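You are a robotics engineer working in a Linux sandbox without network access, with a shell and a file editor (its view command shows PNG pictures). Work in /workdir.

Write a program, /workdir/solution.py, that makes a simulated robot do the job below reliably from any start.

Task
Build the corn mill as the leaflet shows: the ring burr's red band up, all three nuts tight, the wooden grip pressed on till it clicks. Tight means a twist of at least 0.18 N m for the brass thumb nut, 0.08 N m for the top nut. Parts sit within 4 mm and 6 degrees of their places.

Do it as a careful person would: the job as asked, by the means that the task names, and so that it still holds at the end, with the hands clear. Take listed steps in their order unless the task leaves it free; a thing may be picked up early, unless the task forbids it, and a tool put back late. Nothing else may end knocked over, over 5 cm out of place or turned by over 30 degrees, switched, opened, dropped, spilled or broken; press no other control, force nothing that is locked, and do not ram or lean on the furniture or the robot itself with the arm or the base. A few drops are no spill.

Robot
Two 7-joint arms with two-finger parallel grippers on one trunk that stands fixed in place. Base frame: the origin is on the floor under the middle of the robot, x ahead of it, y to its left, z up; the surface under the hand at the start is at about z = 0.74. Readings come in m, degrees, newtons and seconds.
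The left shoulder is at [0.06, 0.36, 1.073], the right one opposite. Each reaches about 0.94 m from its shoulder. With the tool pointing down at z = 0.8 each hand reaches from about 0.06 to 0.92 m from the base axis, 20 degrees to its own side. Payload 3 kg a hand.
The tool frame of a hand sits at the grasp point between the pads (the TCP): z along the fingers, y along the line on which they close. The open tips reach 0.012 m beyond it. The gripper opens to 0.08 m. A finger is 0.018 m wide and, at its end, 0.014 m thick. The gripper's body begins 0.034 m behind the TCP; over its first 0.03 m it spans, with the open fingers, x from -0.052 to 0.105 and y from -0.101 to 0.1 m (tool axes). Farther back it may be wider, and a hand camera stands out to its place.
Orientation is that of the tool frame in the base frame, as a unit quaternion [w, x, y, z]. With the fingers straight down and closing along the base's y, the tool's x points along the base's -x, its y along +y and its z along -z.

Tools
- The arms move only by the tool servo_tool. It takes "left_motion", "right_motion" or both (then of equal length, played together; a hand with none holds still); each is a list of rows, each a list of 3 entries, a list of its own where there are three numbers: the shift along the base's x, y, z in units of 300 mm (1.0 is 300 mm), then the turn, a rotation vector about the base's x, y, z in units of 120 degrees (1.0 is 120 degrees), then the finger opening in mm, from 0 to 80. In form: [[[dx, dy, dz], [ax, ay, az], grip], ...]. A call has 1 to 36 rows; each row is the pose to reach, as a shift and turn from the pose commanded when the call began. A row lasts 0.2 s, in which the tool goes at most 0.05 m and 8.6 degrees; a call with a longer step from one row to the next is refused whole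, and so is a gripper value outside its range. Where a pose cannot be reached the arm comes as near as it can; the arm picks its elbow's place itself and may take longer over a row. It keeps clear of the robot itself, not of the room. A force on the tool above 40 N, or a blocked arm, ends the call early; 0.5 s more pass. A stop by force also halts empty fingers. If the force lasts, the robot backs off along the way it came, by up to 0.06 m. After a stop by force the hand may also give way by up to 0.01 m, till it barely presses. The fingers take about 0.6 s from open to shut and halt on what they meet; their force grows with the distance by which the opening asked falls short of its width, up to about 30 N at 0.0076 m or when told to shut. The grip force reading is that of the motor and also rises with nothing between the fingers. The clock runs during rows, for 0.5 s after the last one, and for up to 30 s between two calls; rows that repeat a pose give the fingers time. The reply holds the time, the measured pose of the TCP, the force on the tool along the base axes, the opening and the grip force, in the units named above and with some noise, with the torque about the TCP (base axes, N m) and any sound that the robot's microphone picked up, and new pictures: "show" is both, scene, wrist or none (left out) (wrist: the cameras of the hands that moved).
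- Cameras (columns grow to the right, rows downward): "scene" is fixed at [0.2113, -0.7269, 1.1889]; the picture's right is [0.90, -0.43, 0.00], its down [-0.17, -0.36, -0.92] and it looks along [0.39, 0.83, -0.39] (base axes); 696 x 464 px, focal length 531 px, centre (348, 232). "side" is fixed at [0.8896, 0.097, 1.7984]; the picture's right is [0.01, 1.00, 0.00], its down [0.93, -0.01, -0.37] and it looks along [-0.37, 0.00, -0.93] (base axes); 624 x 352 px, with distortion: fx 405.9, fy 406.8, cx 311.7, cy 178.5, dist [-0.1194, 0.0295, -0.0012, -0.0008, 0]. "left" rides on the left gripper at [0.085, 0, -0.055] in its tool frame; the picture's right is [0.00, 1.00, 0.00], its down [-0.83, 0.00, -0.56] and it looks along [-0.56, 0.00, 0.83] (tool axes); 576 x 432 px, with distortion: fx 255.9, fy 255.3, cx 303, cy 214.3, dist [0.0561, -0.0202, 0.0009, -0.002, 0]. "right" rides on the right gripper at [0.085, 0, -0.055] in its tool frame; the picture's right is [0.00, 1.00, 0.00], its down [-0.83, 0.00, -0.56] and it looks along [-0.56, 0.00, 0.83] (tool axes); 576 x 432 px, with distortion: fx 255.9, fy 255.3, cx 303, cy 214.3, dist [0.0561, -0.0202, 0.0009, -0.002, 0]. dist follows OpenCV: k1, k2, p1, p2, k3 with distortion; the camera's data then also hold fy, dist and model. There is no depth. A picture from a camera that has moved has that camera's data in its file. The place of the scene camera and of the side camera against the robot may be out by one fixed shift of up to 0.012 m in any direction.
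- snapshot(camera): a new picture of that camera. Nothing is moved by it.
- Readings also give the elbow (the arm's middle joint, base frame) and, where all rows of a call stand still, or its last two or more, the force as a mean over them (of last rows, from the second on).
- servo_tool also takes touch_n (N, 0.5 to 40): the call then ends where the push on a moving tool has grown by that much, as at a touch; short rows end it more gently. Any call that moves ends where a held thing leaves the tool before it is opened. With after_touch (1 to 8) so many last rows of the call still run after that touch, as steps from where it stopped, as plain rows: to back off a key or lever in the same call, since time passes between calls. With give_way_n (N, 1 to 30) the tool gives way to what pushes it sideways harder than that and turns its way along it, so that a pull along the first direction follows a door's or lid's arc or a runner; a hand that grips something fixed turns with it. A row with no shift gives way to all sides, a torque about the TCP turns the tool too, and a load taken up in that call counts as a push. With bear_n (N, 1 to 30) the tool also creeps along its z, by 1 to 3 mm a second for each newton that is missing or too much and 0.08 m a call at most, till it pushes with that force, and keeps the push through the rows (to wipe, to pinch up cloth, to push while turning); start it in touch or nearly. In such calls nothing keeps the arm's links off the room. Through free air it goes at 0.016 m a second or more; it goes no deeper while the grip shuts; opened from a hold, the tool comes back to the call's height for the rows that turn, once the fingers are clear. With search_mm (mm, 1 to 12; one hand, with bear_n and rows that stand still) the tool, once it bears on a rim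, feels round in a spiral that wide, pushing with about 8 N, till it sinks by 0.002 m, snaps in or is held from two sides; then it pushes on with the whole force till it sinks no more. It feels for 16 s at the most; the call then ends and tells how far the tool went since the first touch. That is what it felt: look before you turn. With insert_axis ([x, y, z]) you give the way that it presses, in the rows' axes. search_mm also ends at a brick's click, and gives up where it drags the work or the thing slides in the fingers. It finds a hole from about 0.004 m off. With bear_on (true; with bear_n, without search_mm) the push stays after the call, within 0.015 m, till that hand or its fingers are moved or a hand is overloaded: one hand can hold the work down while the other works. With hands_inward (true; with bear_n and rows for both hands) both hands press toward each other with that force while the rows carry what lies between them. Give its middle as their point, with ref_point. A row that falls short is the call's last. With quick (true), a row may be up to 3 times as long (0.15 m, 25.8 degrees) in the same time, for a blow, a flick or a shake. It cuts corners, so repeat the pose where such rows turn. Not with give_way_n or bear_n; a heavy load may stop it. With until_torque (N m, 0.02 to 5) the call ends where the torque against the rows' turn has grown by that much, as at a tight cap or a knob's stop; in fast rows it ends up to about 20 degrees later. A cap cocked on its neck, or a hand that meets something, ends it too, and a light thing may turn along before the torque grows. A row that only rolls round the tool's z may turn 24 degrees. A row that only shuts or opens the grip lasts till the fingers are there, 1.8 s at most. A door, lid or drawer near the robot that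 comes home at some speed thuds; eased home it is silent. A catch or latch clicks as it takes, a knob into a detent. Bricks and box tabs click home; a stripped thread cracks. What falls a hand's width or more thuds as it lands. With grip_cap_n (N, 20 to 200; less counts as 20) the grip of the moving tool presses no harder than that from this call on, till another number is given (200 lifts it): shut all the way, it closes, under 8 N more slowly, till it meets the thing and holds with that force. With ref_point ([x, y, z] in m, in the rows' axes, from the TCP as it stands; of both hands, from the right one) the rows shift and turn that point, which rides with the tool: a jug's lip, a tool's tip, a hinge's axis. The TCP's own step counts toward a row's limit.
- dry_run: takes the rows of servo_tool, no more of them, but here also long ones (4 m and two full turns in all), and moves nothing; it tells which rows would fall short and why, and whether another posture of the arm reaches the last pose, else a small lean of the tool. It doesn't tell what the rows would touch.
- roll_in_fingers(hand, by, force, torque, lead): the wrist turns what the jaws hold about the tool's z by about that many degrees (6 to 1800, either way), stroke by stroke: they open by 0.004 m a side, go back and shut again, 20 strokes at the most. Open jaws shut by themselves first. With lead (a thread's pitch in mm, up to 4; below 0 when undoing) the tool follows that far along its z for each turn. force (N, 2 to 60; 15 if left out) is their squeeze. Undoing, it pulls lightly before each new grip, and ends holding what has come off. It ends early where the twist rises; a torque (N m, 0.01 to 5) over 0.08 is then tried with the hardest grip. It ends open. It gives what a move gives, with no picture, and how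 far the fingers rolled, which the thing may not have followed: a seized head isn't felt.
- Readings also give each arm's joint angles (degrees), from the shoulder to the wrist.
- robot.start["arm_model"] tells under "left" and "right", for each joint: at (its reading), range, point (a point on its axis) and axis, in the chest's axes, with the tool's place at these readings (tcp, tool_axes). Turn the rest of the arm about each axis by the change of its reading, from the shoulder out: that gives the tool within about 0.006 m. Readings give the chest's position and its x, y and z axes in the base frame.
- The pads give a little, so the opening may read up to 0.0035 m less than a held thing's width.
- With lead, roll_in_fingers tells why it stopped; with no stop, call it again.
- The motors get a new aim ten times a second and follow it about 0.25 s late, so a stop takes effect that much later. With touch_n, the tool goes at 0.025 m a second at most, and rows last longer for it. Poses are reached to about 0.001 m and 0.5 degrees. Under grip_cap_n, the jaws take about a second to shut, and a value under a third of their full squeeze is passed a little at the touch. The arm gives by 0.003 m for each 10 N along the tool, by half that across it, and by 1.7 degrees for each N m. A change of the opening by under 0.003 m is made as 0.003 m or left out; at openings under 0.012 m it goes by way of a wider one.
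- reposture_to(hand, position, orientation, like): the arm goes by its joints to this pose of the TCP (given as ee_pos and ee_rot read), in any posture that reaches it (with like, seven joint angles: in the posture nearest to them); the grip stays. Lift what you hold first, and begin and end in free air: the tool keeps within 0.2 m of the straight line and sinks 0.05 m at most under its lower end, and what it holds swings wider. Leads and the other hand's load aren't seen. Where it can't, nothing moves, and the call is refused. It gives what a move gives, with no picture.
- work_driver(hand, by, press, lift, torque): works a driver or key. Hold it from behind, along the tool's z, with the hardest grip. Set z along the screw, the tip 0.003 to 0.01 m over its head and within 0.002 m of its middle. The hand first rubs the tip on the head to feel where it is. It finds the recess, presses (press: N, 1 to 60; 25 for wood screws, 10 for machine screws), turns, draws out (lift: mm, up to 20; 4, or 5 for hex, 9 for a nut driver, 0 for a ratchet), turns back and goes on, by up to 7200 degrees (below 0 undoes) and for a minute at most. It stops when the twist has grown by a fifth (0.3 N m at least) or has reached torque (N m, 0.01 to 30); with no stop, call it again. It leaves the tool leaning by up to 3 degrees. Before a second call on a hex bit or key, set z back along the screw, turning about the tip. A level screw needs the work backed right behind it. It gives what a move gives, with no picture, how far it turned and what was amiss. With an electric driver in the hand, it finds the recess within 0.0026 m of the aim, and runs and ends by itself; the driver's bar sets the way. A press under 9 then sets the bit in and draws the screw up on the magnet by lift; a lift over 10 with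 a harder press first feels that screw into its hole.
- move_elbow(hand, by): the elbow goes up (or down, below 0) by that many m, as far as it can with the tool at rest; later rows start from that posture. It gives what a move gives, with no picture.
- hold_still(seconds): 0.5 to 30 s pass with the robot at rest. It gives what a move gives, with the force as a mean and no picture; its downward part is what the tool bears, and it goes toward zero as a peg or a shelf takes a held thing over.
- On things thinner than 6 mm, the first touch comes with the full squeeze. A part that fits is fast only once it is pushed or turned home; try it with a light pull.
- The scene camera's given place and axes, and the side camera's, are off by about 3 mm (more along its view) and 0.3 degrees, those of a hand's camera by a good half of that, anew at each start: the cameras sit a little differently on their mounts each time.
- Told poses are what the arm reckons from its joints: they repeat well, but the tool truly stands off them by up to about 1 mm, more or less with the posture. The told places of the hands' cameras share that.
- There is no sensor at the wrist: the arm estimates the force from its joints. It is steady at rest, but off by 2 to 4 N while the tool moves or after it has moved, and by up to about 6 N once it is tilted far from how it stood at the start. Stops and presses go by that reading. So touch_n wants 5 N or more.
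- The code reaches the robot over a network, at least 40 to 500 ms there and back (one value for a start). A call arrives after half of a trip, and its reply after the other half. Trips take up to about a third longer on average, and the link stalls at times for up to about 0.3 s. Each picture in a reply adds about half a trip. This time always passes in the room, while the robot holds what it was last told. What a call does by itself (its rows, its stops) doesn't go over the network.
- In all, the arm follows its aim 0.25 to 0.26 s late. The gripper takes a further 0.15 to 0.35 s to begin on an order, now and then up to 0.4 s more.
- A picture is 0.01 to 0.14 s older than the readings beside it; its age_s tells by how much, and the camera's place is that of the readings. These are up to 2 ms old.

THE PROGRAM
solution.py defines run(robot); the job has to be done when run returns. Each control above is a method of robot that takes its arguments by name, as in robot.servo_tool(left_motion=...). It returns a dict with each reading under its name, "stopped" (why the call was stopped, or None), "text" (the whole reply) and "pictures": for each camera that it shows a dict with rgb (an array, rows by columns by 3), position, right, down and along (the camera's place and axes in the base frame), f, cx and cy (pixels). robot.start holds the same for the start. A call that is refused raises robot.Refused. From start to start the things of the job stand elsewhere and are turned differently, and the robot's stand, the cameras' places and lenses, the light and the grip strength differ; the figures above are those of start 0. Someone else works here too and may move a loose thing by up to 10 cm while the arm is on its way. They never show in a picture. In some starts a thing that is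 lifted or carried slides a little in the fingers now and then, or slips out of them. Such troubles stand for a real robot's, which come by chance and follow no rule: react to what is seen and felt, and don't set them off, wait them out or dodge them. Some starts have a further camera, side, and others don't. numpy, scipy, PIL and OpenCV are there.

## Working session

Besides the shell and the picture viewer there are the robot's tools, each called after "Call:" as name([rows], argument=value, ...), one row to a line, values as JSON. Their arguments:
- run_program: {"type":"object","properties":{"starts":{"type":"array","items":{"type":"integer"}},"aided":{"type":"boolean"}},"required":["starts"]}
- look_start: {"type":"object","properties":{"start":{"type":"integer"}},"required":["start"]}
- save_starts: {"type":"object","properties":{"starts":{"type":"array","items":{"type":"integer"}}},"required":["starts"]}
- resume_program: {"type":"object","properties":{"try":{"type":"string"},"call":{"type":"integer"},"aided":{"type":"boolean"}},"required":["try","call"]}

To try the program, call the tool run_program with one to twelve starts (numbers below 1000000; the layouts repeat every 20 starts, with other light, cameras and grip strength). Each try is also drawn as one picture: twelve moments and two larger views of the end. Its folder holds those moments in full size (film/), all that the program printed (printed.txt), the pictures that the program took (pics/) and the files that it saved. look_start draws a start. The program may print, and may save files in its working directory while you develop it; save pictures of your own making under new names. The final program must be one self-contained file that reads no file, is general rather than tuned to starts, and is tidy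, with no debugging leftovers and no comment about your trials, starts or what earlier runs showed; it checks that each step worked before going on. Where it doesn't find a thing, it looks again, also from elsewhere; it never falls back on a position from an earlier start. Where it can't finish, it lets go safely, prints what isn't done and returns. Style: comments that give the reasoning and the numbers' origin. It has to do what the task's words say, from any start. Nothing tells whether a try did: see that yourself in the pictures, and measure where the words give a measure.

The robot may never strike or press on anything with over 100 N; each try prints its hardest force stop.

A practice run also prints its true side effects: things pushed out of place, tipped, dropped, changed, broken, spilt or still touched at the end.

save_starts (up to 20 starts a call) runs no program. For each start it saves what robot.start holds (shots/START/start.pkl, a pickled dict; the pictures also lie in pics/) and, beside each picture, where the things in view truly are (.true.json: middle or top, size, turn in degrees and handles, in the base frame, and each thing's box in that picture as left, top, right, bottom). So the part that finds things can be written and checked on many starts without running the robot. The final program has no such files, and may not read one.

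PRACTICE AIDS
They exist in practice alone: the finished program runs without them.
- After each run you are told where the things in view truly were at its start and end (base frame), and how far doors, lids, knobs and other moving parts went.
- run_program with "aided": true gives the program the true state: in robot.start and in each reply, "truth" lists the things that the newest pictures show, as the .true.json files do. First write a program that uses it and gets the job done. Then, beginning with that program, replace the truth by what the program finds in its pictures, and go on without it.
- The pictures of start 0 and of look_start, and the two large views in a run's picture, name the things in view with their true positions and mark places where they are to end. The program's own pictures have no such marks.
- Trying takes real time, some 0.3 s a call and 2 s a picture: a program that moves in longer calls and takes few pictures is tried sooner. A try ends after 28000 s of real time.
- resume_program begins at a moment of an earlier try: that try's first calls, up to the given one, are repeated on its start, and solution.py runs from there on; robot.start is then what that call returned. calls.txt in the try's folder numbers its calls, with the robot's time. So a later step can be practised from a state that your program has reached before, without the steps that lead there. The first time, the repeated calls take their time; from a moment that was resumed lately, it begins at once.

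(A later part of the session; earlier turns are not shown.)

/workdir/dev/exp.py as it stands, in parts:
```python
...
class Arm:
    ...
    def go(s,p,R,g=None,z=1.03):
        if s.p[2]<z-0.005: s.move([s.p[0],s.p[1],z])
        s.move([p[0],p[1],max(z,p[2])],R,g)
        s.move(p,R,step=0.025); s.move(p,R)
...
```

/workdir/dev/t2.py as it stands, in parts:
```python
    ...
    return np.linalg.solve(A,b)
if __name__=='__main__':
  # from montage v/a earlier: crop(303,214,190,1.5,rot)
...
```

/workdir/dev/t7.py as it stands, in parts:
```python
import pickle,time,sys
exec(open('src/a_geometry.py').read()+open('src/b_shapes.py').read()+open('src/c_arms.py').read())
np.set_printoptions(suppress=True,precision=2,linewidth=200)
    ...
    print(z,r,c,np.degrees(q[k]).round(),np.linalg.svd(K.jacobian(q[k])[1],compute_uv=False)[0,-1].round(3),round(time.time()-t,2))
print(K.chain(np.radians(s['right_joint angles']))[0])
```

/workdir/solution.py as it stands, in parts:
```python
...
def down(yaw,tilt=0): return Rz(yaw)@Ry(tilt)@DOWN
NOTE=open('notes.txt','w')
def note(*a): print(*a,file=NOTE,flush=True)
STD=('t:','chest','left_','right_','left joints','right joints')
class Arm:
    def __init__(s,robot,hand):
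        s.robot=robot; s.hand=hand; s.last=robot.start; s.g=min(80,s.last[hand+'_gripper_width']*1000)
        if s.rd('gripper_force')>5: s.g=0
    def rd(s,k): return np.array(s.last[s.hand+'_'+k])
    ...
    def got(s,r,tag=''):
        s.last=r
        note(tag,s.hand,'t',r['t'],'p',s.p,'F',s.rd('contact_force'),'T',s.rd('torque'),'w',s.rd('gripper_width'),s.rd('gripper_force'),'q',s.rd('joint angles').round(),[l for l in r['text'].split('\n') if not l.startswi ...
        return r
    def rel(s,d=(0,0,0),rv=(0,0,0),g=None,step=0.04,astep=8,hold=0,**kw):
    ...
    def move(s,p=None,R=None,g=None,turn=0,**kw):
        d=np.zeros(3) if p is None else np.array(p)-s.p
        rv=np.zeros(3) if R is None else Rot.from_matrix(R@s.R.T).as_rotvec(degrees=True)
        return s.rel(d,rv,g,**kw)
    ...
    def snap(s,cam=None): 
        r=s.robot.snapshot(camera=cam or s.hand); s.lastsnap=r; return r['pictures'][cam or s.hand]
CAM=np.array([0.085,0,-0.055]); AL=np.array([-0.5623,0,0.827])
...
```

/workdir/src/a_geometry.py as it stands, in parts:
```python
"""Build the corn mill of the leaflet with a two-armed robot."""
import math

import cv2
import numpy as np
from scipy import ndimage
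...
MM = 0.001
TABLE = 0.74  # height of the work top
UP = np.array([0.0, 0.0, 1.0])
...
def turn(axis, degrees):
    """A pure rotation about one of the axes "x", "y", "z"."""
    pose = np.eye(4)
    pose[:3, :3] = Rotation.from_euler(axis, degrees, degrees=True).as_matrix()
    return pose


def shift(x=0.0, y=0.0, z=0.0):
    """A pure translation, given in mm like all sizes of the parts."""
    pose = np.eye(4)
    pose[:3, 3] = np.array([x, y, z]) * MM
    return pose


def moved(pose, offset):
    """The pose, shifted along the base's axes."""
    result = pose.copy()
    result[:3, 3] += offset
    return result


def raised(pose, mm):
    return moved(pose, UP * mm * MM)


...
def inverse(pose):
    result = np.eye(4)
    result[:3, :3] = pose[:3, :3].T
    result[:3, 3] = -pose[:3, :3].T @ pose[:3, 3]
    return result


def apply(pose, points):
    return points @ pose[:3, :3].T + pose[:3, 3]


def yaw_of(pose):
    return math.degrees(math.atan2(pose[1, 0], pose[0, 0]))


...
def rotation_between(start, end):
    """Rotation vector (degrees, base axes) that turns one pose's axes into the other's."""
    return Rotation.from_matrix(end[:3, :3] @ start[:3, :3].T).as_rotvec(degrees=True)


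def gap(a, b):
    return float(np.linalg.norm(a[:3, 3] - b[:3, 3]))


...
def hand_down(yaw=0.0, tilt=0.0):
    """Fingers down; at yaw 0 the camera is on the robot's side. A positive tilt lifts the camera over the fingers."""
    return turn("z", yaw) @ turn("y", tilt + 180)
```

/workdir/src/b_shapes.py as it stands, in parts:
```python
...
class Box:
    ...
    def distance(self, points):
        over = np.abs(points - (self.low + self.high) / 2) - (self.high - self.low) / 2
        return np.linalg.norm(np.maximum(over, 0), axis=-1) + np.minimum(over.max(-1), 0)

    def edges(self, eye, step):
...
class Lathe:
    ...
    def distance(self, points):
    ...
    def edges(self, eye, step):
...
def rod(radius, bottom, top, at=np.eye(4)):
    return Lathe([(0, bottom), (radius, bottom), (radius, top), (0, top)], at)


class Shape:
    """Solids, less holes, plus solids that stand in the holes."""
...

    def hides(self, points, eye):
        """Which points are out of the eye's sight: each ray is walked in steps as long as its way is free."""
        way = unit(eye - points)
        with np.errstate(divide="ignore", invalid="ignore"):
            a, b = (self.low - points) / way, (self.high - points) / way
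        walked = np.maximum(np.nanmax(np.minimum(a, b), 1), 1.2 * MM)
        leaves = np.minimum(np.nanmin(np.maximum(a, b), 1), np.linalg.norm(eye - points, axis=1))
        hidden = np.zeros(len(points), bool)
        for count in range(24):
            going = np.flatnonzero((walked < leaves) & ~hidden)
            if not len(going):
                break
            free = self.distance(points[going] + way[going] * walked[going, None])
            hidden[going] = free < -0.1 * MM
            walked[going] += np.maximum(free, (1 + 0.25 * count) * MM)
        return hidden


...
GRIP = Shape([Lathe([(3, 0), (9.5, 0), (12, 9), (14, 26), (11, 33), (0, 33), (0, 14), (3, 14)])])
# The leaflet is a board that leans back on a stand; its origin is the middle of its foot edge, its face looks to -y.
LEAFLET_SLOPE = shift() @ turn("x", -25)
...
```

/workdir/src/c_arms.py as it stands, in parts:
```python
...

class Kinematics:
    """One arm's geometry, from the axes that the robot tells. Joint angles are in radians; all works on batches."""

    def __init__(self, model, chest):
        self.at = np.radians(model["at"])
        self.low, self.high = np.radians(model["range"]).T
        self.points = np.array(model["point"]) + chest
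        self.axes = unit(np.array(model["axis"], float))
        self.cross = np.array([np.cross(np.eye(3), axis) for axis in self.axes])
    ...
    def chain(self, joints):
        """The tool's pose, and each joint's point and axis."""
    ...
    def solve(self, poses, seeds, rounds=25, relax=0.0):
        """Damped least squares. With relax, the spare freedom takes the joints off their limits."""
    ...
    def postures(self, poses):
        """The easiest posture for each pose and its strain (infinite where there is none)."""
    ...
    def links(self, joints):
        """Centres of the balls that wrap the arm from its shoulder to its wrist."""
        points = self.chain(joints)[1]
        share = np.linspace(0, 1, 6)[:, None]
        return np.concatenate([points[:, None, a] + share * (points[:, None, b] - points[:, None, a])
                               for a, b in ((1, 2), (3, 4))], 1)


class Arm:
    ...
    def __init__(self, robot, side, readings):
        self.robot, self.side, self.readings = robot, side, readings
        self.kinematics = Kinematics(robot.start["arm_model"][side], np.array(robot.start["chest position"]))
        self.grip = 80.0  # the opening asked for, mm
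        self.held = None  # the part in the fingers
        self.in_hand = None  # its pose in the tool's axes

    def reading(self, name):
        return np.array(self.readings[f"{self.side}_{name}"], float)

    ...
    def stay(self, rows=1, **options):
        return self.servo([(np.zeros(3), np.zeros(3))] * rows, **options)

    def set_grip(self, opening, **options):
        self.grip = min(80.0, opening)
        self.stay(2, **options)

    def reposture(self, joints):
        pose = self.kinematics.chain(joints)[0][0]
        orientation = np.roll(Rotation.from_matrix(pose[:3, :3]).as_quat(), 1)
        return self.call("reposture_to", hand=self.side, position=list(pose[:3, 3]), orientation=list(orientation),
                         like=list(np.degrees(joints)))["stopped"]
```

```bash
cd /workdir; python3 - <<'E'
import re
s=open('src/a_geometry.py').read()
s=s.replace('import math\n','import math\nfrom dataclasses import dataclass\nfrom functools import cached_property, lru_cache\n')
s+='''

def between(start, end, share):
    """The pose that lies that share of the straight way from one pose to another."""
    pose = moved(start, share * (end[:3, 3] - start[:3, 3]))
    pose[:3, :3] = Rotation.from_rotvec(share * rotation_between(start, end), degrees=True).as_matrix() @ start[:3, :3]
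    return pose
'''
open('src/a_geometry.py','w').write(s)
s=open('src/b_shapes.py').read()
s=s.replace('''    def hides(self''','''    @cached_property
    def outline(self):
        """Points on the edges. Two shapes that collide have such points of one inside the other."""
        points = np.vstack([self.edges(eye, 6 * MM)[:, :3] for eye in np.eye(3)])
        return np.unique(points.round(4), axis=0)

    def nearest(self, points, far):
        """The least distance of the points from the shape, up to `far`."""
        points = points[((points > self.low - far) & (points < self.high + far)).all(1)]
        return min(far, self.distance(points).min()) if len(points) else far

    def hides(self''')
i=s.index('# The leaflet is a board')
s=s[:i]+'''# The leaflet's board leans back by 25 degrees from its foot edge; the wall stands behind its prop.
LEAFLET_SLOPE = turn("x", -25)
LEAFLET = Shape([Box((-210, 210), (0, 100), (0, 293))])
WALL = Shape([Box((-900, 900), (195, 300), (0, 900))])


@lru_cache(maxsize=None)
def hand_shape(opening):
    """The hand in the tool's axes, at an opening in whole mm."""
    solids = [Box((-19, 19), (-103, 103), (-66, -34)), Box((-32, 32), (-103, 103), (-110, -66)),  # palm
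              Box((-52, -28), (-17, 17), (-80, -44)),  # the block on its back
              Box((75, 110), (-13, 13), (-82, -48)), rod(6, 0, 54, shift(30, 0, -95) @ turn("y", 68)),  # camera, stalk
              Box((-44, 44), (-90, 90), (-150, -110)), rod(48, -250, -150)]  # wrist
    for side in (-1, 1):
        for half, near, far, z in ((9, 0, 14, (-9, 12)), (9.5, 9, 21, (-19, -9)), (10.5, 14, 27, (-34, -19))):
            solids.append(Box((-half, half), sorted([side * (opening / 2 + near), side * (opening / 2 + far)]), z))
    return Shape(solids)
'''
open('src/b_shapes.py','w').write(s)
E
cat > src/d_planner.py <<'E'


# ---------------------------------------------------------------- what stands where, and ways among it

class Trouble(Exception):
    """A step didn't work; the message says how."""


@dataclass(eq=False)
class Thing:
    name: str
    shape: Shape
    pose: np.ndarray = None  # None while its place isn't known
    fitted: bool = False


FAR = 40 * MM  # clearances beyond this are all the same
LINK_RADIUS = 75 * MM


def apart(shape, pose, other, other_pose):
    """Distance between two shapes, up to FAR."""
    relative = inverse(other_pose) @ pose
    middle = apply(relative, shape.middle)
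    if np.linalg.norm(middle - np.clip(middle, other.low, other.high)) > shape.radius + FAR:
        return FAR
    return min(other.nearest(apply(relative, shape.outline), FAR),
               shape.nearest(apply(inverse(relative), other.outline), FAR))


class Planner:
    """Clearances in the room, and travel by ways that keep them."""

    def __init__(self, arms, things):
        self.arms, self.things = arms, things

    def standing(self, ignore=()):
        carried = [arm.held for arm in self.arms]
        return [t for t in self.things if t.pose is not None and t not in ignore and t not in carried]

    def room(self, shape, pose, ignore=()):
        """Distance of a shape from the nearest thing."""
        return min([FAR] + [apart(shape, pose, t.shape, t.pose) for t in self.standing(ignore)])

    @staticmethod
    def height(shape, pose):
        return (shape.outline @ pose[2, :3]).min() + pose[2, 3] - TABLE

    def link_room(self, arm, joints):
        """Distance of the arm's links from the table and the things, and of its hand from its own column."""
        balls = arm.kinematics.links(joints)[0]
        nearest = [t.shape.nearest(apply(inverse(t.pose), balls), LINK_RADIUS + FAR) for t in self.standing()]
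        column = np.linspace(balls[0] - [0, 0, 0.33], balls[0], 6)
        own = hand_shape(80).nearest(apply(inverse(arm.kinematics.chain(joints)[0][0]), column), LINK_RADIUS + FAR)
        return min(nearest + [own, balls[:, 2].min() - TABLE]) - LINK_RADIUS

    def other_arm_room(self, arm, joints):
        """Distance from the other arm; each hand counts as two balls of 0.13 m."""
        def balls(which, angles):
            hand = apply(which.kinematics.chain(angles)[0][0], np.array([[0.01, 0, -0.06], [0, 0, -0.16]]))
            return np.vstack([which.kinematics.links(angles)[0], hand]), np.r_[np.full(12, LINK_RADIUS), 0.13, 0.13]
        other = next(a for a in self.arms if a is not arm)
        (mine, my_radii), (its, its_radii) = balls(arm, joints), balls(other, other.joints)
        return (np.linalg.norm(mine[:, None] - its, axis=2) - my_radii[:, None] - its_radii).min()

    def travel_room(self, arm, joints):
        """The least clearance of the whole arm with its load."""
        tool = arm.kinematics.chain(joints)[0][0]
        shapes = [(hand_shape(round(arm.opening)), tool)] + ([(arm.held.shape, tool @ arm.in_hand)] if arm.held else [])
        return min([self.link_room(arm, joints), self.other_arm_room(arm, joints)]
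                   + [min(self.room(*placed), self.height(*placed)) for placed in shapes])

    def hops(self, arm, start, end, depth=3):
        """Postures by which the joints can turn evenly from one posture to another, or None if something is in the way.

        25 mm of room are asked, except near ends that have less themselves.
        """
        count = 3 + int(np.abs(end - start).max() / math.radians(4))
        path = np.linspace(start, end, count)
        places = arm.kinematics.chain(path)[0][:, :3, 3]
        bulge = np.linalg.norm(places - np.linspace(places[0], places[-1], count), axis=1).max()
        sink = min(places[0, 2], places[-1, 2]) - places[:, 2].min()
        ends = [self.travel_room(arm, joints) for joints in (start, end)]
        for joints, place in zip(path[1:-1], places[1:-1]):
            asked = min(room - 1 * MM + 0.15 * np.linalg.norm(place - at) for room, at in zip(ends, places[[0, -1]]))
            if self.travel_room(arm, joints) < min(asked, 25 * MM):
                return None
        # The robot takes this way only if the tool stays near the straight line and doesn't sink; else it is halved.
        if bulge < 0.12 and sink < 0.03 and np.abs(end - start).max() < math.radians(200) or not depth:
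            return [end]
        halves = [self.hops(arm, a, b, depth - 1) for a, b in ((start, (start + end) / 2), ((start + end) / 2, end))]
        return None if None in halves else halves[0] + halves[1]

    def over(self, arm, joints, height):
        """The posture with the tool raised to that height, or as near to it as the arm gets."""
        pose = arm.kinematics.chain(joints)[0][0]
        if pose[2, 3] > height - 15 * MM:
            return joints
        for target in np.linspace(pose, moved(pose, UP * (height - pose[2, 3])), 4)[1:]:
            joints = arm.kinematics.solve(target[None], joints[None], 14, 0.2)[0][0]
        return np.clip(joints, arm.kinematics.low + 0.08, arm.kinematics.high - 0.08)

    def route(self, arm, goal):
        """The lowest free way to a posture: up, across and down."""
        start = arm.joints
        for height in TABLE + np.array([0, 0.16, 0.22, 0.28, 0.34, 0.4, 0.48]):
            up, down = self.over(arm, start, height), self.over(arm, goal, height)
            for stops in ([start, up, goal], [start, down, goal], [start, up, down, goal]):
                legs = []
                for a, b in zip(stops, stops[1:]):
                    if legs is not None and np.abs(a - b).max() > 1e-3:
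                        hops = self.hops(arm, a, b)
                        legs = None if hops is None else legs + hops
                if legs is not None:
                    return legs
        return None

    def travel(self, arm, goal):
        route = self.route(arm, goal)
        if route is None:
            raise Trouble(f"no free way for the {arm.side} arm")
        for joints in route:
            try:
                stopped = arm.reposture(joints)
            except arm.robot.Refused as refusal:
                raise Trouble(f"the {arm.side} arm can't go there") from refusal
            if stopped:
                raise Trouble(f"the {arm.side} arm was stopped on its way: {stopped}")

    def park(self, arm):
        """Takes an arm out to its own side, where the other one never needs to go."""
        sign = 1 if arm.side == "left" else -1
        pose = moved(hand_down(45 * sign), [0.30, 0.70 * sign, 1.15])
        if gap(arm.pose, pose) > 0.02:
            self.travel(arm, arm.kinematics.postures([pose])[0][0])

    def make_way(self, arm):
        for other in self.arms:
            if other is not arm:
                self.park(other)

    def rate(self, arm, tools, approach):
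        """For each tool pose: the posture at the start of its approach, and the strain along it.

        `approach` gives the poses that lead to a tool pose, the farthest first.
        """
        kinematics = arm.kinematics
        ways = np.array([approach(tool) + [tool] for tool in tools])
        results = []
        # Near the shoulder a posture may serve one end of the way only, so it is sought from both ends.
        for order in (slice(None), slice(None, None, -1)):
            poses = ways[:, order]
            joints, strain = kinematics.postures(poses[:, 0])
            first = joints
            for step in range(1, poses.shape[1]):
                after, reached = kinematics.solve(poses[:, step], joints, 12)
                smooth = reached & (np.abs(after - joints).max(1) < math.radians(40))
                joints, strain = after, np.where(smooth, np.maximum(strain, kinematics.strain(after)), np.inf)
            results.append((first, joints, strain) if order.step is None else (joints, first, strain))
        better = results[1][2] < results[0][2]
        return [np.where(better.reshape((-1,) + (1,) * (a.ndim - 1)), b, a) for a, b in zip(*results)]
E
```

```text
(no output)
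```

```bash
cd /workdir; python3 - <<'E'
s=open('src/d_planner.py').read()
i=s.index('    def rate(self')
s=s[:i]+'''    def postures_along(self, arm, ways):
        """For each way of tool poses: the posture at its first pose, and the highest strain along it."""
        kinematics = arm.kinematics
        results = []
        # Near the shoulder a posture may serve one end of a way only, so it is sought from both ends.
        for poses in (ways, ways[:, ::-1]):
            joints, strain = kinematics.postures(poses[:, 0])
            ends = [joints]
            for step in range(1, poses.shape[1]):
                joints, reached = kinematics.solve(poses[:, step], ends[-1], 12)
                smooth = reached & (np.abs(joints - ends[-1]).max(1) < math.radians(40))
                strain = np.where(smooth, np.maximum(strain, kinematics.strain(joints)), np.inf)
                ends.append(joints)
            results.append((ends[0 if poses is ways else -1], strain))
        (forward, forward_strain), (backward, backward_strain) = results
        return (np.where((backward_strain < forward_strain)[:, None], backward, forward),
                np.minimum(forward_strain, backward_strain))

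    def way_cost(self, way, opening, ignore):
        """What it costs to pass close by things: nothing from 12 mm of room on, and no way under 1.5 mm."""
        hand, room = hand_shape(round(opening)), FAR
        if self.height(hand, way[-1]) < 1 * MM:
            return np.inf
        for start, end in zip(way[::-1], way[-2::-1]):
            for share in np.linspace(0, 1, 2 + int(gap(start, end) / (25 * MM))):
                room = min(room, self.room(hand, between(start, end, share), ignore))
                if room < 1.5 * MM:
                    return np.inf
        return 8 * max(0.0, 1 - room / (12 * MM)) ** 2

    def options(self, arms, ways, opening, ignore=()):
        """The ways that an arm can go, as (cost, arm, number of the way, first posture), the cheapest first."""
        costs = np.array([self.way_cost(way, opening, ignore) for way in ways])
        free, found = np.flatnonzero(costs < np.inf), []
        for arm in arms if len(free) else ():
            postures, strains = self.postures_along(arm, np.array(ways)[free])
            found += [(costs[number] + strain + 0.1 * np.abs(joints - arm.joints).max(), arm, number, joints)
                      for number, joints, strain in zip(free, postures, strains)
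                      if strain < np.inf and self.link_room(arm, joints) > 0]
        return sorted(found, key=lambda option: option[0])
'''
open('src/d_planner.py','w').write(s)
E
mkdir -p proto; cat > proto/job1.py <<'E'

# ---------------------------------------------------------------- prototype (aided)
import pickle, time, os
np.set_printoptions(suppress=True, precision=4, linewidth=200)
NOTE = open('notes.txt', 'w')
def note(*a): print(*a, file=NOTE, flush=True)
STD = ('t:', 'chest', 'left_', 'right_', 'left joints', 'right joints')
CALLS = [0]
_call = Arm.call
def call(self, control, **a):
    t0 = time.time()
    try:
        r = _call(self, control, **a)
    except Exception as e:
        note('REFUSED', control, e); raise
    CALLS[0] += 1
    note('#%d' % CALLS[0], control[:5], self.side, {k: v for k, v in a.items() if 'motion' not in k and k not in ('hand', 'position', 'orientation', 'like')} or '', 't', r['t'], '(%.1f)' % (time.time() - t0), 'p', self.reading('ee_pos'), 'F', self.reading('contact_force'), 'T', self.reading('torque'), 'w %.1f' % self.opening, self.reading('gripper_force'),
         'q', self.reading('joint angles').round().astype(int), [l for l in r['text'].split('\n') if not l.startswith(STD)] or '')
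    return r
Arm.call = call
SHAPES = {'mill body': BODY, 'meal drawer': DRAWER, 'spindle': SPINDLE, 'cone burr': CONE, 'ring burr': RING, 'copper hopper': HOPPER, 'bridge': BRIDGE,
          'brass thumb nut': THUMB_NUT, 'spacer': SPACER, 'crank': CRANK, 'top nut': TOP_NUT, 'wooden grip': GRIP, 'peg block': PEG_BLOCK, 'mill leaflet': LEAFLET}
OFFSET = {'mill body': shift(0, 22.5), 'meal drawer': shift(0, -33), 'crank': shift(-38), 'mill leaflet': shift(0, -96.5) @ LEAFLET_SLOPE}
def true_pose(t):
    return moved(turn('z', t['yaw']), [*t['centre'][:2], t['foot_top_z'][0]]) @ OFFSET.get(t['name'], np.eye(4))
LOG = []

@dataclass
class Hold:
    tool: np.ndarray
    width: float
    short: float = 0.0
    cost: float = 0.0

def hold(z, width, x=0, y=0, yaw=0, tilt=0, short=0, cost=0):
    return Hold(shift(x, y, z) @ hand_down(yaw, tilt), width, short, cost)

class Job:
    def __init__(self, robot):
        self.robot = robot
        self.readings = dict(robot.start)
        if 'arm_model' not in robot.start:
            robot.start['arm_model'] = pickle.load(open('/workdir/shots/0/start.pkl', 'rb'))['arm_model']
        self.arms = [Arm(robot, s, self.readings) for s in ('left', 'right')]
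        self.things = []
        self.planner = Planner(self.arms, self.things)
        self.truth = robot.start['truth']
        for t in self.truth:
            self.things.append(Thing(t['name'], SHAPES[t['name']], true_pose(t)))
        self.body = self.named('mill body')
        self.things.append(Thing('wall', WALL, self.named('mill leaflet').pose @ inverse(LEAFLET_SLOPE)))
    def named(self, n): return next(t for t in self.things if t.name == n and not t.fitted) if any(t.name == n and not t.fitted for t in self.things) else next(t for t in self.things if t.name == n)
    def look(self, arm, tag, *parts, cam=None):
        r = self.robot.snapshot(camera=cam or arm.side); CALLS[0] += 1
        self.truth = r['truth']
        LOG.append(dict(tag=tag, pic=r['pictures'][cam or arm.side], pose=arm.pose, w=arm.opening, hand=cam or arm.side, truth=r['truth']))
        pickle.dump(LOG, open('log.pkl', 'wb'))
        for t in self.truth:
            if t['name'] not in [x.name for x in self.things]:
                self.things.append(Thing(t['name'], SHAPES[t['name']], true_pose(t)))
        out = []
        for p in parts:
            near = arm.pose @ arm.in_hand if p is arm.held else p.pose
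            ts = sorted([t for t in self.truth if t['name'] == p.name], key=lambda t: gap(true_pose(t), near))
            if not ts: note('   NOT SEEN', p.name); out.append(None); continue
            t = ts[0]; rel = inverse(self.body.pose) @ true_pose(t)
            note('   LOOK', len(LOG) - 1, tag, p.name, t['centre'], 'in body', (rel[:3, 3] / MM).round(1), 'yaw %.0f' % yaw_of(rel), 'tilt', t['tilt'], t['foot_top_z'], {k: v for k, v in t.items() if k not in ('name', 'centre', 'size', 'yaw', 'tilt', 'foot_top_z', 'box')} or '')
            out.append(true_pose(t))
        return out
    def pick_ways(self, part, h, turns):
        return [[raised(g, 60), raised(g, 30), g] for g in (part.pose @ turn('z', a) @ h.tool for a in turns)]
    def place_ways(self, way, h, turns):
        way = way[:-1] + [raised(way[-1], h.short)]
        return [[p @ turn('z', a) @ h.tool for p in way] for a in turns]
    def plan(self, part, holds, way, turns):
        t0 = time.time(); best = None
        for h in holds:
            if best and best[0] < h.cost + 0.8: break
            pw = self.place_ways(way, h, turns)
            places = self.planner.options(self.arms, pw, h.width + 8, [part])
            if not places: continue
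            kw = self.pick_ways(part, h, turns)
            picks = self.planner.options([a for a in self.arms if any(o[1] is a for o in places)], kw, min(80, h.width + 14), [part])
            for arm in self.arms:
                a = next((o for o in picks if o[1] is arm), None); b = next((o for o in places if o[1] is arm), None)
                if a and b and (best is None or a[0] + b[0] + h.cost < best[0]):
                    best = (a[0] + b[0] + h.cost, arm, h, turns[a[2]], a[3], turns[b[2]], b[3])
        note('PLAN', part.name, '%.1fs' % (time.time() - t0), best and (round(best[0], 1), best[1].side, holds.index(best[2]) if False else [x is best[2] for x in holds].index(True), best[3], np.degrees(best[4]).round(), best[5], np.degrees(best[6]).round()))
        if not best: raise Trouble('no plan for ' + part.name)
        return best
    def fetch(self, part, holds, way, turns):
        """picks the part, brings it to the first pose of the way; returns the arm, the hold and the way turned"""
        note('=====', part.name, 'call', CALLS[0])
        for attempt in range(3):
            cost, arm, h, a, qa, b, qb = self.plan(part, holds, way, turns)
            self.planner.make_way(arm)
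            arm.set_grip(h.width + 14)
            self.planner.travel(arm, qa)
            seen, = self.look(arm, 'hover', part)
            shifted = seen is not None and gap(seen, part.pose) > 0.01
            if seen is not None: part.pose = seen
            if not shifted: break
        g = part.pose @ turn('z', a) @ h.tool
        arm.move(raised(g, 28), 25); 
        seen, = self.look(arm, 'near', part)
        arm.move(g, 5, touch_n=8); arm.move(g)
        arm.set_grip(0)
        arm.held, arm.in_hand = part, inverse(g) @ part.pose @ turn('z', a)
        self.look(arm, 'gripped', part)
        arm.move(raised(g, 50), 15)
        self.look(arm, 'lifted', part)
        way = [p @ turn('z', b) for p in way]
        self.planner.travel(arm, qb)
        self.put(arm, way[0])
        seen, = self.look(arm, 'over', part)
        return arm, h, way
    def put(self, arm, pose, step=20, **kw):
        return arm.move(pose @ inverse(arm.in_hand), step, **kw)
    def short(self, arm, pose):
        return ((arm.pose @ arm.in_hand)[2, 3] - pose[2, 3]) / MM
    def lower(self, arm, pose, step=3, search=4):
        st = self.put(arm, pose, step, touch_n=6)
        note('   short by %.1f' % self.short(arm, pose))
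        if st and self.short(arm, pose) > 2 and search:
            self.look(arm, 'stuck', arm.held)
            arm.stay(3, bear_n=9, search_mm=search, insert_axis=[0, 0, -1])
            note('   after search short by %.1f' % self.short(arm, pose))
            here = arm.pose @ arm.in_hand
            pose = moved(here, UP * (pose[2, 3] - here[2, 3]))
            if self.short(arm, pose) > 1: self.put(arm, pose, step, touch_n=6)
            note('   short by %.1f' % self.short(arm, pose))
    def release(self, arm, h, seat, up=60):
        part = arm.held
        self.look(arm, 'placed', part)
        arm.set_grip(h.width + 8)
        arm.held = None; part.pose = seat; part.fitted = True
        self.look(arm, 'released', part)
        arm.move(raised(arm.pose, up), 15)
        self.look(arm, 'after', part, self.body, self.named('spindle'))
    def at(self, x=0, y=0, z=0): return self.body.pose @ shift(x, y, z)

    def drawer(self):
        part = self.named('meal drawer')
        holds = [hold(22, 55, y=y, yaw=yaw, tilt=t, cost=abs(y - 25) / 20 + abs(abs(t) - 15) / 20) for y in (25, 40) for yaw, t in ((90, -15), (-90, 15), (-90, 25), (90, -10))]
        holds.sort(key=lambda h: h.cost)
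        way = [self.at(0, -162, 60), self.at(0, -162, 15.5), self.at(0, -115, 15.5)]
        arm, h, way = self.fetch(part, holds, way, [0])
        self.put(arm, raised(way[1], 5)); self.look(arm, 'front', part)
        self.put(arm, way[1], 3, touch_n=6); self.look(arm, 'front', part)
        self.put(arm, way[2], 3, touch_n=6)
        self.look(arm, 'in', part)
        self.put(arm, raised(way[2], -2), 1, touch_n=6)
        self.look(arm, 'in', part)
        arm.set_grip(66); arm.held = None; part.pose = raised(way[2], -1.5)
        tool = arm.pose
        arm.move(raised(tool, 34), 15)
        self.look(arm, 'released', part)
        push = lambda y, z: moved(tool, self.at(0, y, z)[:3, 3] - tool[:3, 3])
        arm.grip = 30
        arm.move(push(-115 - 12 - 20, 70), 20); arm.stay(2)
        arm.move(push(-115 - 12 - 20, 38), 10, touch_n=8)
        arm.move(push(-58 - 12 - 20, 38), 5, touch_n=8)
        self.look(arm, 'pushing', part)
        arm.move(push(-58 - 12 - 8, 38), 1.5, touch_n=6)
        self.look(arm, 'pushed', part)
        arm.move(push(-58 - 12 - 25, 38), 10)
        arm.move(push(-58 - 12 - 35, 110), 20)
        part.pose = self.at(0, -58, 14); part.fitted = True
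        self.look(arm, 'after', part, self.body)
    def stack(self, name, holds, z_entry, z_seat, turns, x=0, keep=False):
        part = self.named(name)
        way = [self.at(x, 0, z_entry + 25), self.at(x, 0, z_entry + 6), self.at(x, 0, z_seat)]
        arm, h, way = self.fetch(part, holds, way, turns)
        aim = np.zeros(3)
        if x == 0 and name != 'spindle':
            sp, = self.look(arm, 'tip', self.named('spindle'))
            if sp is not None:
                aim = (sp[:3, 3] - self.body.pose[:3, 3]) * [1, 1, 0]
                aim = aim * 2 if np.linalg.norm(aim) > 0.0012 else aim * 0
        self.put(arm, moved(way[1], aim)); self.put(arm, moved(way[1], aim))
        self.look(arm, 'entry', part)
        if z_entry - z_seat > 25:
            self.lower(arm, moved(raised(way[1], -20), aim))
            self.look(arm, 'entered', part, self.named('spindle'))
            self.put(arm, raised(way[1], -22), 2)
        self.lower(arm, raised(way[2], h.short or -1.5))
        if keep: return arm, h, way
        self.release(arm, h, way[2])
    def nut(self, name, height, x, z_entry, z_seat, torque):
        part = self.named(name)
        arm, h, way = self.stack(name, [hold(height + 2, 25)], z_entry, z_entry - 3, ROUND, x, keep=True) if False else (None, None, None)
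        way = [self.at(x, 0, z_entry + 25), self.at(x, 0, z_entry + 6), self.at(x, 0, z_seat)]
        arm, h, way = self.fetch(part, [hold(height + 2, 25)], way, ROUND)
        self.put(arm, way[1]); self.put(arm, way[1]); self.look(arm, 'entry', part)
        self.put(arm, way[2], 1.5, touch_n=5); note('   short by %.1f' % self.short(arm, way[2]))
        self.look(arm, 'touch', part)
        for k in range(6):
            r = arm.call('roll_in_fingers', hand=arm.side, by=720, lead=1.5, torque=torque)
            self.look(arm, 'rolled', part, self.named('spindle'))
            if 'twist' in r['text'] or 'torque' in r['text'].split('chest axes')[-1]: break
        arm.grip = arm.opening
        self.release(arm, h, way[2])

ROUND = list(range(0, 360, 15)); HEX = list(range(0, 360, 60))
def run(robot):
    j = Job(robot)
    steps = [j.drawer,
      lambda: j.stack('spindle', [hold(115, 8, yaw=y) for y in (0, 30)], 65, 50, HEX),
      lambda: j.stack('cone burr', [hold(27, 22, tilt=t, short=s, cost=s / 4) for s in (0, 4, 8, 14) for t in (45, 42, 48)], 193, 69, ROUND),
      lambda: j.stack('ring burr', [hold(28, 54, tilt=t, short=s, cost=s / 4) for s in (8, 11, 14) for t in (45, 42)], 193, 67, ROUND),
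      lambda: j.stack('copper hopper', [hold(54, 3.5, y=y, tilt=40) for y in (47.2, -47.2)], 193, 85, ROUND),
      lambda: j.stack('bridge', [hold(14, 22, short=s, cost=s / 4) for s in (10, 12)], 193, 138, [0, 180]),
      lambda: j.nut('brass thumb nut', 15, -64, 161, 150, 0.25),
      lambda: j.nut('brass thumb nut', 15, 64, 161, 150, 0.25),
      lambda: j.stack('spacer', [hold(17, 19)], 193, 150, ROUND),
      lambda: j.stack('crank', [hold(13.5, 15.5, x=32, yaw=y) for y in (0, 180)], 193, 170, [0]),
      lambda: j.nut('top nut', 20, 0, 193, 180, 0.12),
      lambda: j.stack('wooden grip', [hold(30, 28)], 192, 180, ROUND, x=CRANK_ARM)]
    try:
        for s in steps[FIRST:LAST]: s()
    except Trouble as e:
        print('TROUBLE', e)
FIRST, LAST = 0, 6
E
cat > dev/mock.py <<'E'
"""kinematic mock of the robot for checking plans"""
import pickle,sys,os,numpy as np,time
class Refused(Exception): pass
def make(G,start):
    L=pickle.load(open('/workdir/dev/layouts.pkl','rb'))[start]
    s=pickle.load(open('/workdir/shots/%d/start.pkl'%start,'rb'))
    R=G['Rotation']
    class Robot:
        def __init__(self):
            self.start=s; self.Refused=Refused; self.t=0; self.n=0
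            s['truth']=[dict(name=n,centre=list(c),size=list(z),yaw=y,tilt=0,foot_top_z=[0.746 if n=='spindle' else 0.74,0]) for n,c,z,y in L]
            self.K={h:G['Kinematics'](s['arm_model'][h],np.array(s['chest position'])) for h in('left','right')}
            self.q={h:np.radians(s[h+'_joint angles']) for h in self.K}; self.w={h:0.08 for h in self.K}
        def reply(self,text=''):
            r=dict(t=round(self.t,1),text=text,stopped=None,truth=[],pictures={'left':None,'right':None})
            for h in self.K:
                T=self.K[h].chain(self.q[h])[0][0]
                r.update({h+'_ee_pos':T[:3,3],h+'_ee_rot':np.roll(R.from_matrix(T[:3,:3]).as_quat(),1),h+'_joint angles':np.degrees(self.q[h]),h+'_gripper_width':self.w[h],h+'_gripper_force':0,h+'_contact_force':[0,0,0],h+'_torque':[0,0,0]})
            return r
        def snapshot(self,camera): self.t+=0.3; return self.reply()
        def roll_in_fingers(self,**k): return self.reply('twist')
        def reposture_to(self,hand,position,orientation,like): self.q[hand]=np.radians(like); self.t+=2.5; return self.reply()
        def servo_tool(self,**k):
            text=''
            for h in self.K:
                if h+'_motion' in k:
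                    T0=self.K[h].chain(self.q[h])[0][0]
                    for d,a,g in k[h+'_motion']:
                        T=T0.copy(); T[:3,3]+=np.array(d)*.3; T[:3,:3]=R.from_rotvec(np.array(a)*120,degrees=True).as_matrix()@T0[:3,:3]
                        q,ok=self.K[h].solve(T[None],self.q[h][None],6); self.q[h]=q[0]; self.t+=.2; self.w[h]=max(g,10)/1000
                        if not ok[0]: text='OUT OF REACH'
            self.t+=.5
            return self.reply(text)
    return Robot()
if __name__=='__main__':
    src=open('/workdir/solution.py').read()
    for st in map(int,sys.argv[1:]):
        os.makedirs('/tmp/mock/%d'%st,exist_ok=True); os.chdir('/tmp/mock/%d'%st)
        import types; m=types.ModuleType('sol'); sys.modules['sol']=m; G=m.__dict__; exec(compile(src,'/workdir/solution.py','exec'),G)
        t=time.time(); r=make(G,st); G['run'](r); print(st,'sim',round(r.t),'cpu',round(time.time()-t))
E
cat src/[abcd]_*.py proto/job1.py | sed 's/^FIRST, LAST = 0, 6/FIRST, LAST = 0, 12/' > solution.py; python3 dev/mock.py 12; grep -E "PLAN|OUT|====" /tmp/mock/12/notes.txt
```

```text
TROUBLE no free way for the right arm
12 sim 18 cpu 7
===== meal drawer call 0
PLAN meal drawer 1.5s (np.float64(1.3), 'right', 1, 0, array([54., 42.,  6., 93., -8., 61., -5.]), 0, array([-15.,  27.,  55., 143., -78.,  31., -73.]))
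```

```bash
cd /workdir; cat /tmp/mock/12/notes.txt | cut -c1-220; cat > dev/t8.py <<'E'
import sys,types,os; sys.path.insert(0,'dev'); import mock
m=types.ModuleType('sol'); sys.modules['sol']=m; G=m.__dict__; exec(compile(open('solution.py').read(),'/workdir/solution.py','exec'),G)
os.chdir('/tmp/mock')
globals().update(G)
r=mock.make(G,12); j=Job(r)
old=Planner.travel
def travel(self,arm,goal):
    try: old(self,arm,goal)
    except Trouble:
        for q in (arm.joints,goal,self.over(arm,arm.joints,1.1),self.over(arm,goal,1.1)):
            tool=arm.kinematics.chain(q)[0][0]
            print(np.degrees(q).round(),tool[:3,3],self.link_room(arm,q),self.other_arm_room(arm,q),self.travel_room(arm,q))
        raise
Planner.travel=travel
j.drawer()
E
python3 dev/t8.py 2>&1 | tail -22
```

```text
===== meal drawer call 0
PLAN meal drawer 1.5s (np.float64(1.3), 'right', 1, 0, array([54., 42.,  6., 93., -8., 61., -5.]), 0, array([-15.,  27.,  55., 143., -78.,  31., -73.]))
#1 repos left  t 2.5 (0.0) p [0.5508 0.4901 1.1454] F [0. 0. 0.] T [0. 0. 0.] w 80.0 0.0 q [-16  -9   2 118  -1  71   8] ['']
#2 repos left  t 5.0 (0.0) p [0.3  0.7  1.15] F [0. 0. 0.] T [0. 0. 0.] w 80.0 0.0 q [-53 -26  -1 133  -1  73  -9] ['']
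#3 servo right  t 5.9 (0.0) p [ 0.526  -0.3576  1.0177] F [0. 0. 0.] T [0. 0. 0.] w 69.0 0.0 q [  0 -10   0 138   0  52   0] ['']
#4 repos right  t 8.4 (0.0) p [0.3939 0.1815 0.9   ] F [0. 0. 0.] T [0. 0. 0.] w 69.0 0.0 q [53 35  7 92 -7 68 -6] ['']
#5 repos right  t 10.9 (0.0) p [0.3939 0.1815 0.822 ] F [0. 0. 0.] T [0. 0. 0.] w 69.0 0.0 q [54 42  6 93 -8 61 -5] ['']
   NOT SEEN meal drawer
#7 servo right  t 12.1 (0.0) p [0.3939 0.1815 0.79  ] F [0. 0. 0.] T [0. 0. 0.] w 69.0 0.0 q [54 45  6 92 -8 58 -5] ['']
   NOT SEEN meal drawer
#9 servo right {'touch_n': 8} t 14.1 (0.0) p [0.3939 0.1815 0.762 ] F [0. 0. 0.] T [0. 0. 0.] w 69.0 0.0 q [54 48  6 91 -8 56 -5] ['']
#10 servo right  t 14.8 (0.0) p [0.3939 0.1815 0.762 ] F [0. 0. 0.] T [0. 0. 0.] w 69.0 0.0 q [54 48  6 91 -8 56 -5] ['']
#11 servo right  t 15.7 (0.0) p [0.3939 0.1815 0.762 ] F [0. 0. 0.] T [0. 0. 0.] w 10.0 0.0 q [54 48  6 91 -8 56 -5] ['']
   NOT SEEN meal drawer
#13 servo right  t 17.3 (0.0) p [0.3939 0.1815 0.812 ] F [0. 0. 0.] T [0. 0. 0.] w 10.0 0.0 q [54 43  6 92 -8 60 -5] ['']
   NOT SEEN meal drawer
[54. 43.  6. 92. -8. 60. -5.] [0.3939 0.1815 0.812 ] 0.039999999999999994 0.18543148213889737 0.039999999999999994
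[-15.  27.  55. 143. -78.  31. -73.] [ 0.3865 -0.034   0.822 ] 0.039999999999999994 0.2900790805523311 0.005999999999999679
[53. 26.  8. 76. -5. 93. -8.] [0.3939 0.1815 1.1   ] 0.039999999999999994 0.17954296802644082 0.039999999999999994
[-68.  39. 126. 136. -48.  69. -98.] [ 0.3865 -0.034   1.1   ] 0.039999999999999994 0.2622530226574555 0.039999999999999994
Traceback (most recent call last):
  File "/workdir/dev/t8.py", line 15, in <module>
    j.drawer()
    ~~~~~~~~^^
  File "/workdir/solution.py", line 754, in drawer
    arm, h, way = self.fetch(part, holds, way, [0])
                  ~~~~~~~~~~^^^^^^^^^^^^^^^^^^^^^^^
  File "/workdir/solution.py", line 720, in fetch
    self.planner.travel(arm, qb)
    ~~~~~~~~~~~~~~~~~~~^^^^^^^^^
  File "/workdir/dev/t8.py", line 8, in travel
    try: old(self,arm,goal)
         ~~~^^^^^^^^^^^^^^^
  File "/workdir/solution.py", line 547, in travel
    raise Trouble(f"no free way for the {arm.side} arm")
sol.Trouble: no free way for the right arm
```

```bash
cd /workdir; sed -i 's/joints\[None\], 14, 0.2)/joints[None], 10)/' src/d_planner.py; sed -i 's/way = \[self.at(0, -162, 60), self.at(0, -162, 15.5)/way = [self.at(0, -185, 70), self.at(0, -162, 15.5)/' proto/job1.py
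cat src/[abcd]_*.py proto/job1.py | sed 's/^FIRST, LAST = 0, 6/FIRST, LAST = 0, 12/' > solution.py; python3 dev/mock.py 12; grep -E "PLAN|OUT|====" /tmp/mock/12/notes.txt
```

```text
TROUBLE no plan for cone burr
12 sim 73 cpu 14
===== meal drawer call 0
PLAN meal drawer 1.9s (np.float64(1.4), 'right', 1, 0, array([54., 42.,  6., 93., -8., 61., -5.]), 0, array([-17.,  23.,  59., 146., -75.,  30., -72.]))
===== spindle call 39
PLAN spindle 1.0s (np.float64(0.2), 'right', 0, 240, array([  45.,   42.,   -1.,   79.,    1.,   59., -125.]), 240, array([  37.,   12.,   -3.,  123.,    1.,   45., -115.]))
===== cone burr call 65
PLAN cone burr 7.2s None
```

```bash
cd /workdir; cat > dev/t9.py <<'E'
import sys,types,os; sys.path.insert(0,'dev')
m=types.ModuleType('sol'); sys.modules['sol']=m; G=m.__dict__; src=open('solution.py').read(); os.chdir('/tmp/mock'); exec(compile(src,'/workdir/solution.py','exec'),G)
globals().update(G)
for z,w in ((96,30),(100,30),(105,30),(110,30),(115,30),(103,62),(106,62)):
    out=[]
    for t in range(34,56,2):
        T=shift(0,0,z)@hand_down(90,t); H=hand_shape(w)
        out.append('%d:%.1f/%.1f'%(t,apart(H,T,SPINDLE,shift(z=50))/MM,apart(H,T,BODY,shift())/MM))
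    print(z,w,*out)
E
python3 dev/t9.py
```

```text
96 30 34:-2.1/-2.7 36:-1.5/-1.4 38:-0.7/-1.5 40:0.2/-1.5 42:1.2/-1.5 44:2.4/-1.5 46:3.3/-1.5 48:1.1/-1.5 50:-1.0/-1.5 52:-3.1/-1.5 54:-5.1/-1.5
100 30 34:0.4/-0.9 36:1.5/-0.3 38:2.7/0.2 40:3.7/0.3 42:4.8/0.2 44:6.0/0.2 46:6.2/0.2 48:4.1/0.3 50:2.0/0.4 52:0.1/0.5 54:-1.8/0.7
105 30 34:0.4/0.6 36:1.3/1.9 38:2.2/3.3 40:3.4/4.6 42:4.7/5.1 44:6.0/5.1 46:7.3/5.2 48:7.8/5.3 50:5.9/5.4 52:4.0/5.5 54:2.2/5.7
110 30 34:-0.1/0.6 36:0.7/1.9 38:2.0/3.3 40:3.3/4.6 42:4.6/5.9 44:6.0/7.3 46:7.3/8.6 48:8.7/9.9 50:9.7/10.4 52:7.9/10.5 54:6.4/10.7
115 30 34:-0.3/0.6 36:0.9/1.9 38:2.1/3.3 40:3.5/4.6 42:4.8/5.9 44:6.2/7.3 46:7.5/8.6 48:8.9/9.9 50:10.2/11.1 52:11.0/12.4 54:11.0/13.6
103 62 34:-0.2/0.6 36:1.0/1.3 38:2.2/1.8 40:3.5/2.3 42:4.9/2.9 44:6.2/3.1 46:7.6/3.2 48:6.3/3.3 50:4.3/3.4 52:2.4/3.5 54:0.6/3.7
106 62 34:0.4/0.6 36:1.5/1.3 38:2.7/1.8 40:3.7/2.3 42:4.9/2.9 44:6.1/3.5 46:7.3/4.1 48:8.5/4.7 50:6.6/5.2 52:4.8/5.8 54:3.0/6.3
```

```bash
cd /workdir; cat > dev/t8.py <<'E'
import sys,types,os; sys.path.insert(0,'dev'); import mock
m=types.ModuleType('sol'); sys.modules['sol']=m; G=m.__dict__; src=open('solution.py').read(); os.chdir('/tmp/mock'); exec(compile(src,'/workdir/solution.py','exec'),G)
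globals().update(G)
r=mock.make(G,12); j=Job(r)
j.named('spindle').pose=j.at(0,0,50); j.named('meal drawer').pose=j.at(0,-58,14)
part=j.named('cone burr'); h=hold(27,22,tilt=45,short=8)
way=[j.at(0,0,218),j.at(0,0,199),j.at(0,0,69)]
pw=j.place_ways(way,h,ROUND)
print([round(j.planner.way_cost(w,30,[part]),1) for w in pw])
for arm in j.arms: print(j.planner.postures_along(arm,np.array(pw))[1].round(1))
kw=j.pick_ways(part,h,ROUND)
print([round(j.planner.way_cost(w,36,[part]),1) for w in kw])
for arm in j.arms: 
    q,s=j.planner.postures_along(arm,np.array(kw)); print(s.round(1),[round(j.planner.link_room(arm,x),2) for x in q])
E
python3 dev/t8.py 2>&1 | tail -22 | sed 's/np.float64//g'
```

```text
[inf, inf, inf, inf, inf, inf, (3.4), inf, inf, inf, inf, inf, inf, inf, inf, inf, inf, inf, (3.4), inf, inf, inf, inf, inf]
[0.  0.2 0.8 1.6 1.5 0.6 0.1 0.1 0.1 0.1 0.2 0.3 0.4 0.8 1.4 3.  2.8 1.5 0.6 0.4 0.3 0.2 0.1 0.1]
[0.4 0.3 0.2 0.1 0.1 0.  0.  0.  0.  0.  0.  0.  0.1 0.1 0.1 0.2 0.3 0.5 0.7 1.9 3.5 3.5 1.5 0.7]
[inf, inf, inf, inf, inf, inf, inf, inf, inf, inf, inf, inf, inf, inf, inf, inf, inf, inf, inf, inf, inf, inf, inf, inf]
[inf inf inf inf inf inf inf 8.3 0.4 0.2 0.3 0.7 2.5 1.  0.1 0.2 0.2 0.1 0.6 inf inf inf inf inf] [(0.03), (0.04), 0.04, 0.04, 0.04, 0.04, 0.04, 0.04, 0.04, (0.03), (-0.0), (-0.02), (-0.01), (-0.05), (-0.04), (-0.04), (-0.02), (0.01), (0.02), 0.04, (0.04), 0.04, 0.04, (0.04)]
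[0.1 0.1 1.3 8.5 inf inf inf 5.1 1.  0.1 0.1 0.1 0.2 0.3 0.3 1.1 1.4 1.6 1.2 0.8 0.6 0.3 0.2 0.1] [0.04, 0.04, (0.04), (0.03), (0.04), 0.04, 0.04, 0.04, 0.04, 0.04, (0.02), (0.01), (0.01), (0.03), (-0.0), (0.02), 0.04, (0.01), 0.04, 0.04, 0.04, 0.04, 0.04, 0.04]
```

```bash
cd /workdir; cat >> dev/t8.py <<'E'
for w in kw[::2]:
    print(round(j.planner.height(hand_shape(36),w[-1]),3),[(t.name,round(apart(hand_shape(36),w[-1],t.shape,t.pose)/MM)) for t in j.things if apart(hand_shape(36),w[-1],t.shape,t.pose)<0.01])
E
python3 dev/t8.py 2>&1 | tail -12 | sed 's/np.float64//g'; grep -A16 -e '--- 12' all_true.txt
```

```text
0.012 [('cone burr', 6), ('mill leaflet', -42), ('wooden grip', 0)]
0.012 [('cone burr', 6), ('mill leaflet', -50), ('wooden grip', 3)]
0.012 [('cone burr', 6), ('mill leaflet', -50)]
0.012 [('cone burr', 6), ('mill leaflet', -44)]
0.012 [('cone burr', 6), ('mill body', -5), ('mill leaflet', -27)]
0.012 [('cone burr', 6), ('mill body', -23), ('mill leaflet', -8)]
0.012 [('cone burr', 6), ('mill body', -21), ('spindle', 5)]
0.012 [('cone burr', 6), ('mill body', -22), ('spindle', -18)]
0.012 [('cone burr', 6), ('mill body', -16)]
0.012 [('cone burr', 6), ('mill body', -23), ('wooden grip', 2)]
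0.012 [('cone burr', 6), ('mill body', -11), ('mill leaflet', -4), ('wooden grip', 5)]
0.012 [('cone burr', 6), ('mill leaflet', -24), ('wooden grip', -8)]
--- 12 4
   brass thumb nut [0.356, -0.284, 0.747] [0.026, 0.026, 0.015] -163.0 0 [0.74, 0.755] 
   brass thumb nut [0.373, 0.069, 0.747] [0.026, 0.026, 0.015] -74.0 0 [0.74, 0.755] 
   bridge [0.588, -0.421, 0.746] [0.156, 0.022, 0.012] -159.0 0 [0.74, 0.752] 
   cone burr [0.666, -0.131, 0.754] [0.037, 0.037, 0.029] -53.0 0 [0.74, 0.769] 
   copper hopper [0.411, 0.373, 0.765] [0.098, 0.098, 0.051] 141.0 0 [0.74, 0.791] 
   crank [0.666, -0.281, 0.751] [0.1, 0.024, 0.022] -92.0 0 [0.74, 0.762] 
   meal drawer [0.391, 0.174, 0.758] [0.072, 0.13, 0.036] 159.0 0 [0.74, 0.776] 
   mill body [0.501, -0.036, 0.82] [0.176, 0.185, 0.161] -91.0 0 [0.74, 0.901] 
   mill leaflet [0.831, -0.109, 0.873] [0.42, 0.193, 0.265] -96.0 0 [0.74, 1.005] 
   peg block [0.582, 0.152, 0.75] [0.06, 0.06, 0.021] -71.0 0 [0.74, 0.761] 
   ring burr [0.634, 0.296, 0.754] [0.054, 0.054, 0.028] 62.0 0 [0.74, 0.768] 
   spacer [0.565, 0.087, 0.75] [0.019, 0.019, 0.02] -96.0 0 [0.74, 0.76] 
   spindle [0.582, 0.152, 0.818] [0.016, 0.016, 0.143] -71.0 0 [0.746, 0.889] 
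   top nut [0.385, -0.237, 0.75] [0.026, 0.026, 0.02] 87.0 0 [0.74, 0.76] 
   wooden grip [0.676, -0.193, 0.756] [0.028, 0.028, 0.033] 69.0 0 [0.74, 0.773] 
--- 13 4
```

```bash
cd /workdir; (python3 dev/mock.py 0 1 2 3 4 5 6 7 8 9 > /tmp/m1.txt 2>&1 &) ; python3 dev/mock.py 10 11 13 14 15 16 17 18 19 > /tmp/m2.txt 2>&1; sleep 20; cat /tmp/m1.txt /tmp/m2.txt | tail -60
```

```text
TROUBLE no plan for meal drawer
10 sim 0 cpu 3
TROUBLE no free way for the right arm
11 sim 155 cpu 34
Traceback (most recent call last):
  File "/workdir/dev/mock.py", line 40, in <module>
    t=time.time(); r=make(G,st); G['run'](r); print(st,'sim',round(r.t),'cpu',round(time.time()-t))
                                 ~~~~~~~~^^^
  File "/workdir/solution.py", line 813, in run
    j = Job(robot)
  File "/workdir/solution.py", line 658, in __init__
    self.things.append(Thing('wall', WALL, self.named('mill leaflet').pose @ inverse(LEAFLET_SLOPE)))
                                           ~~~~~~~~~~^^^^^^^^^^^^^^^^
  File "/workdir/solution.py", line 659, in named
    def named(self, n): return next(t for t in self.things if t.name == n and not t.fitted) if any(t.name == n and not t.fitted for t in self.things) else next(t for t in self.things if t.name == n)
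                                                                                                                                                           ~~~~^^^^^^^^^^^^^^^^^^^^^^^^^^^^^^^^^^^^^^^
StopIteration
```

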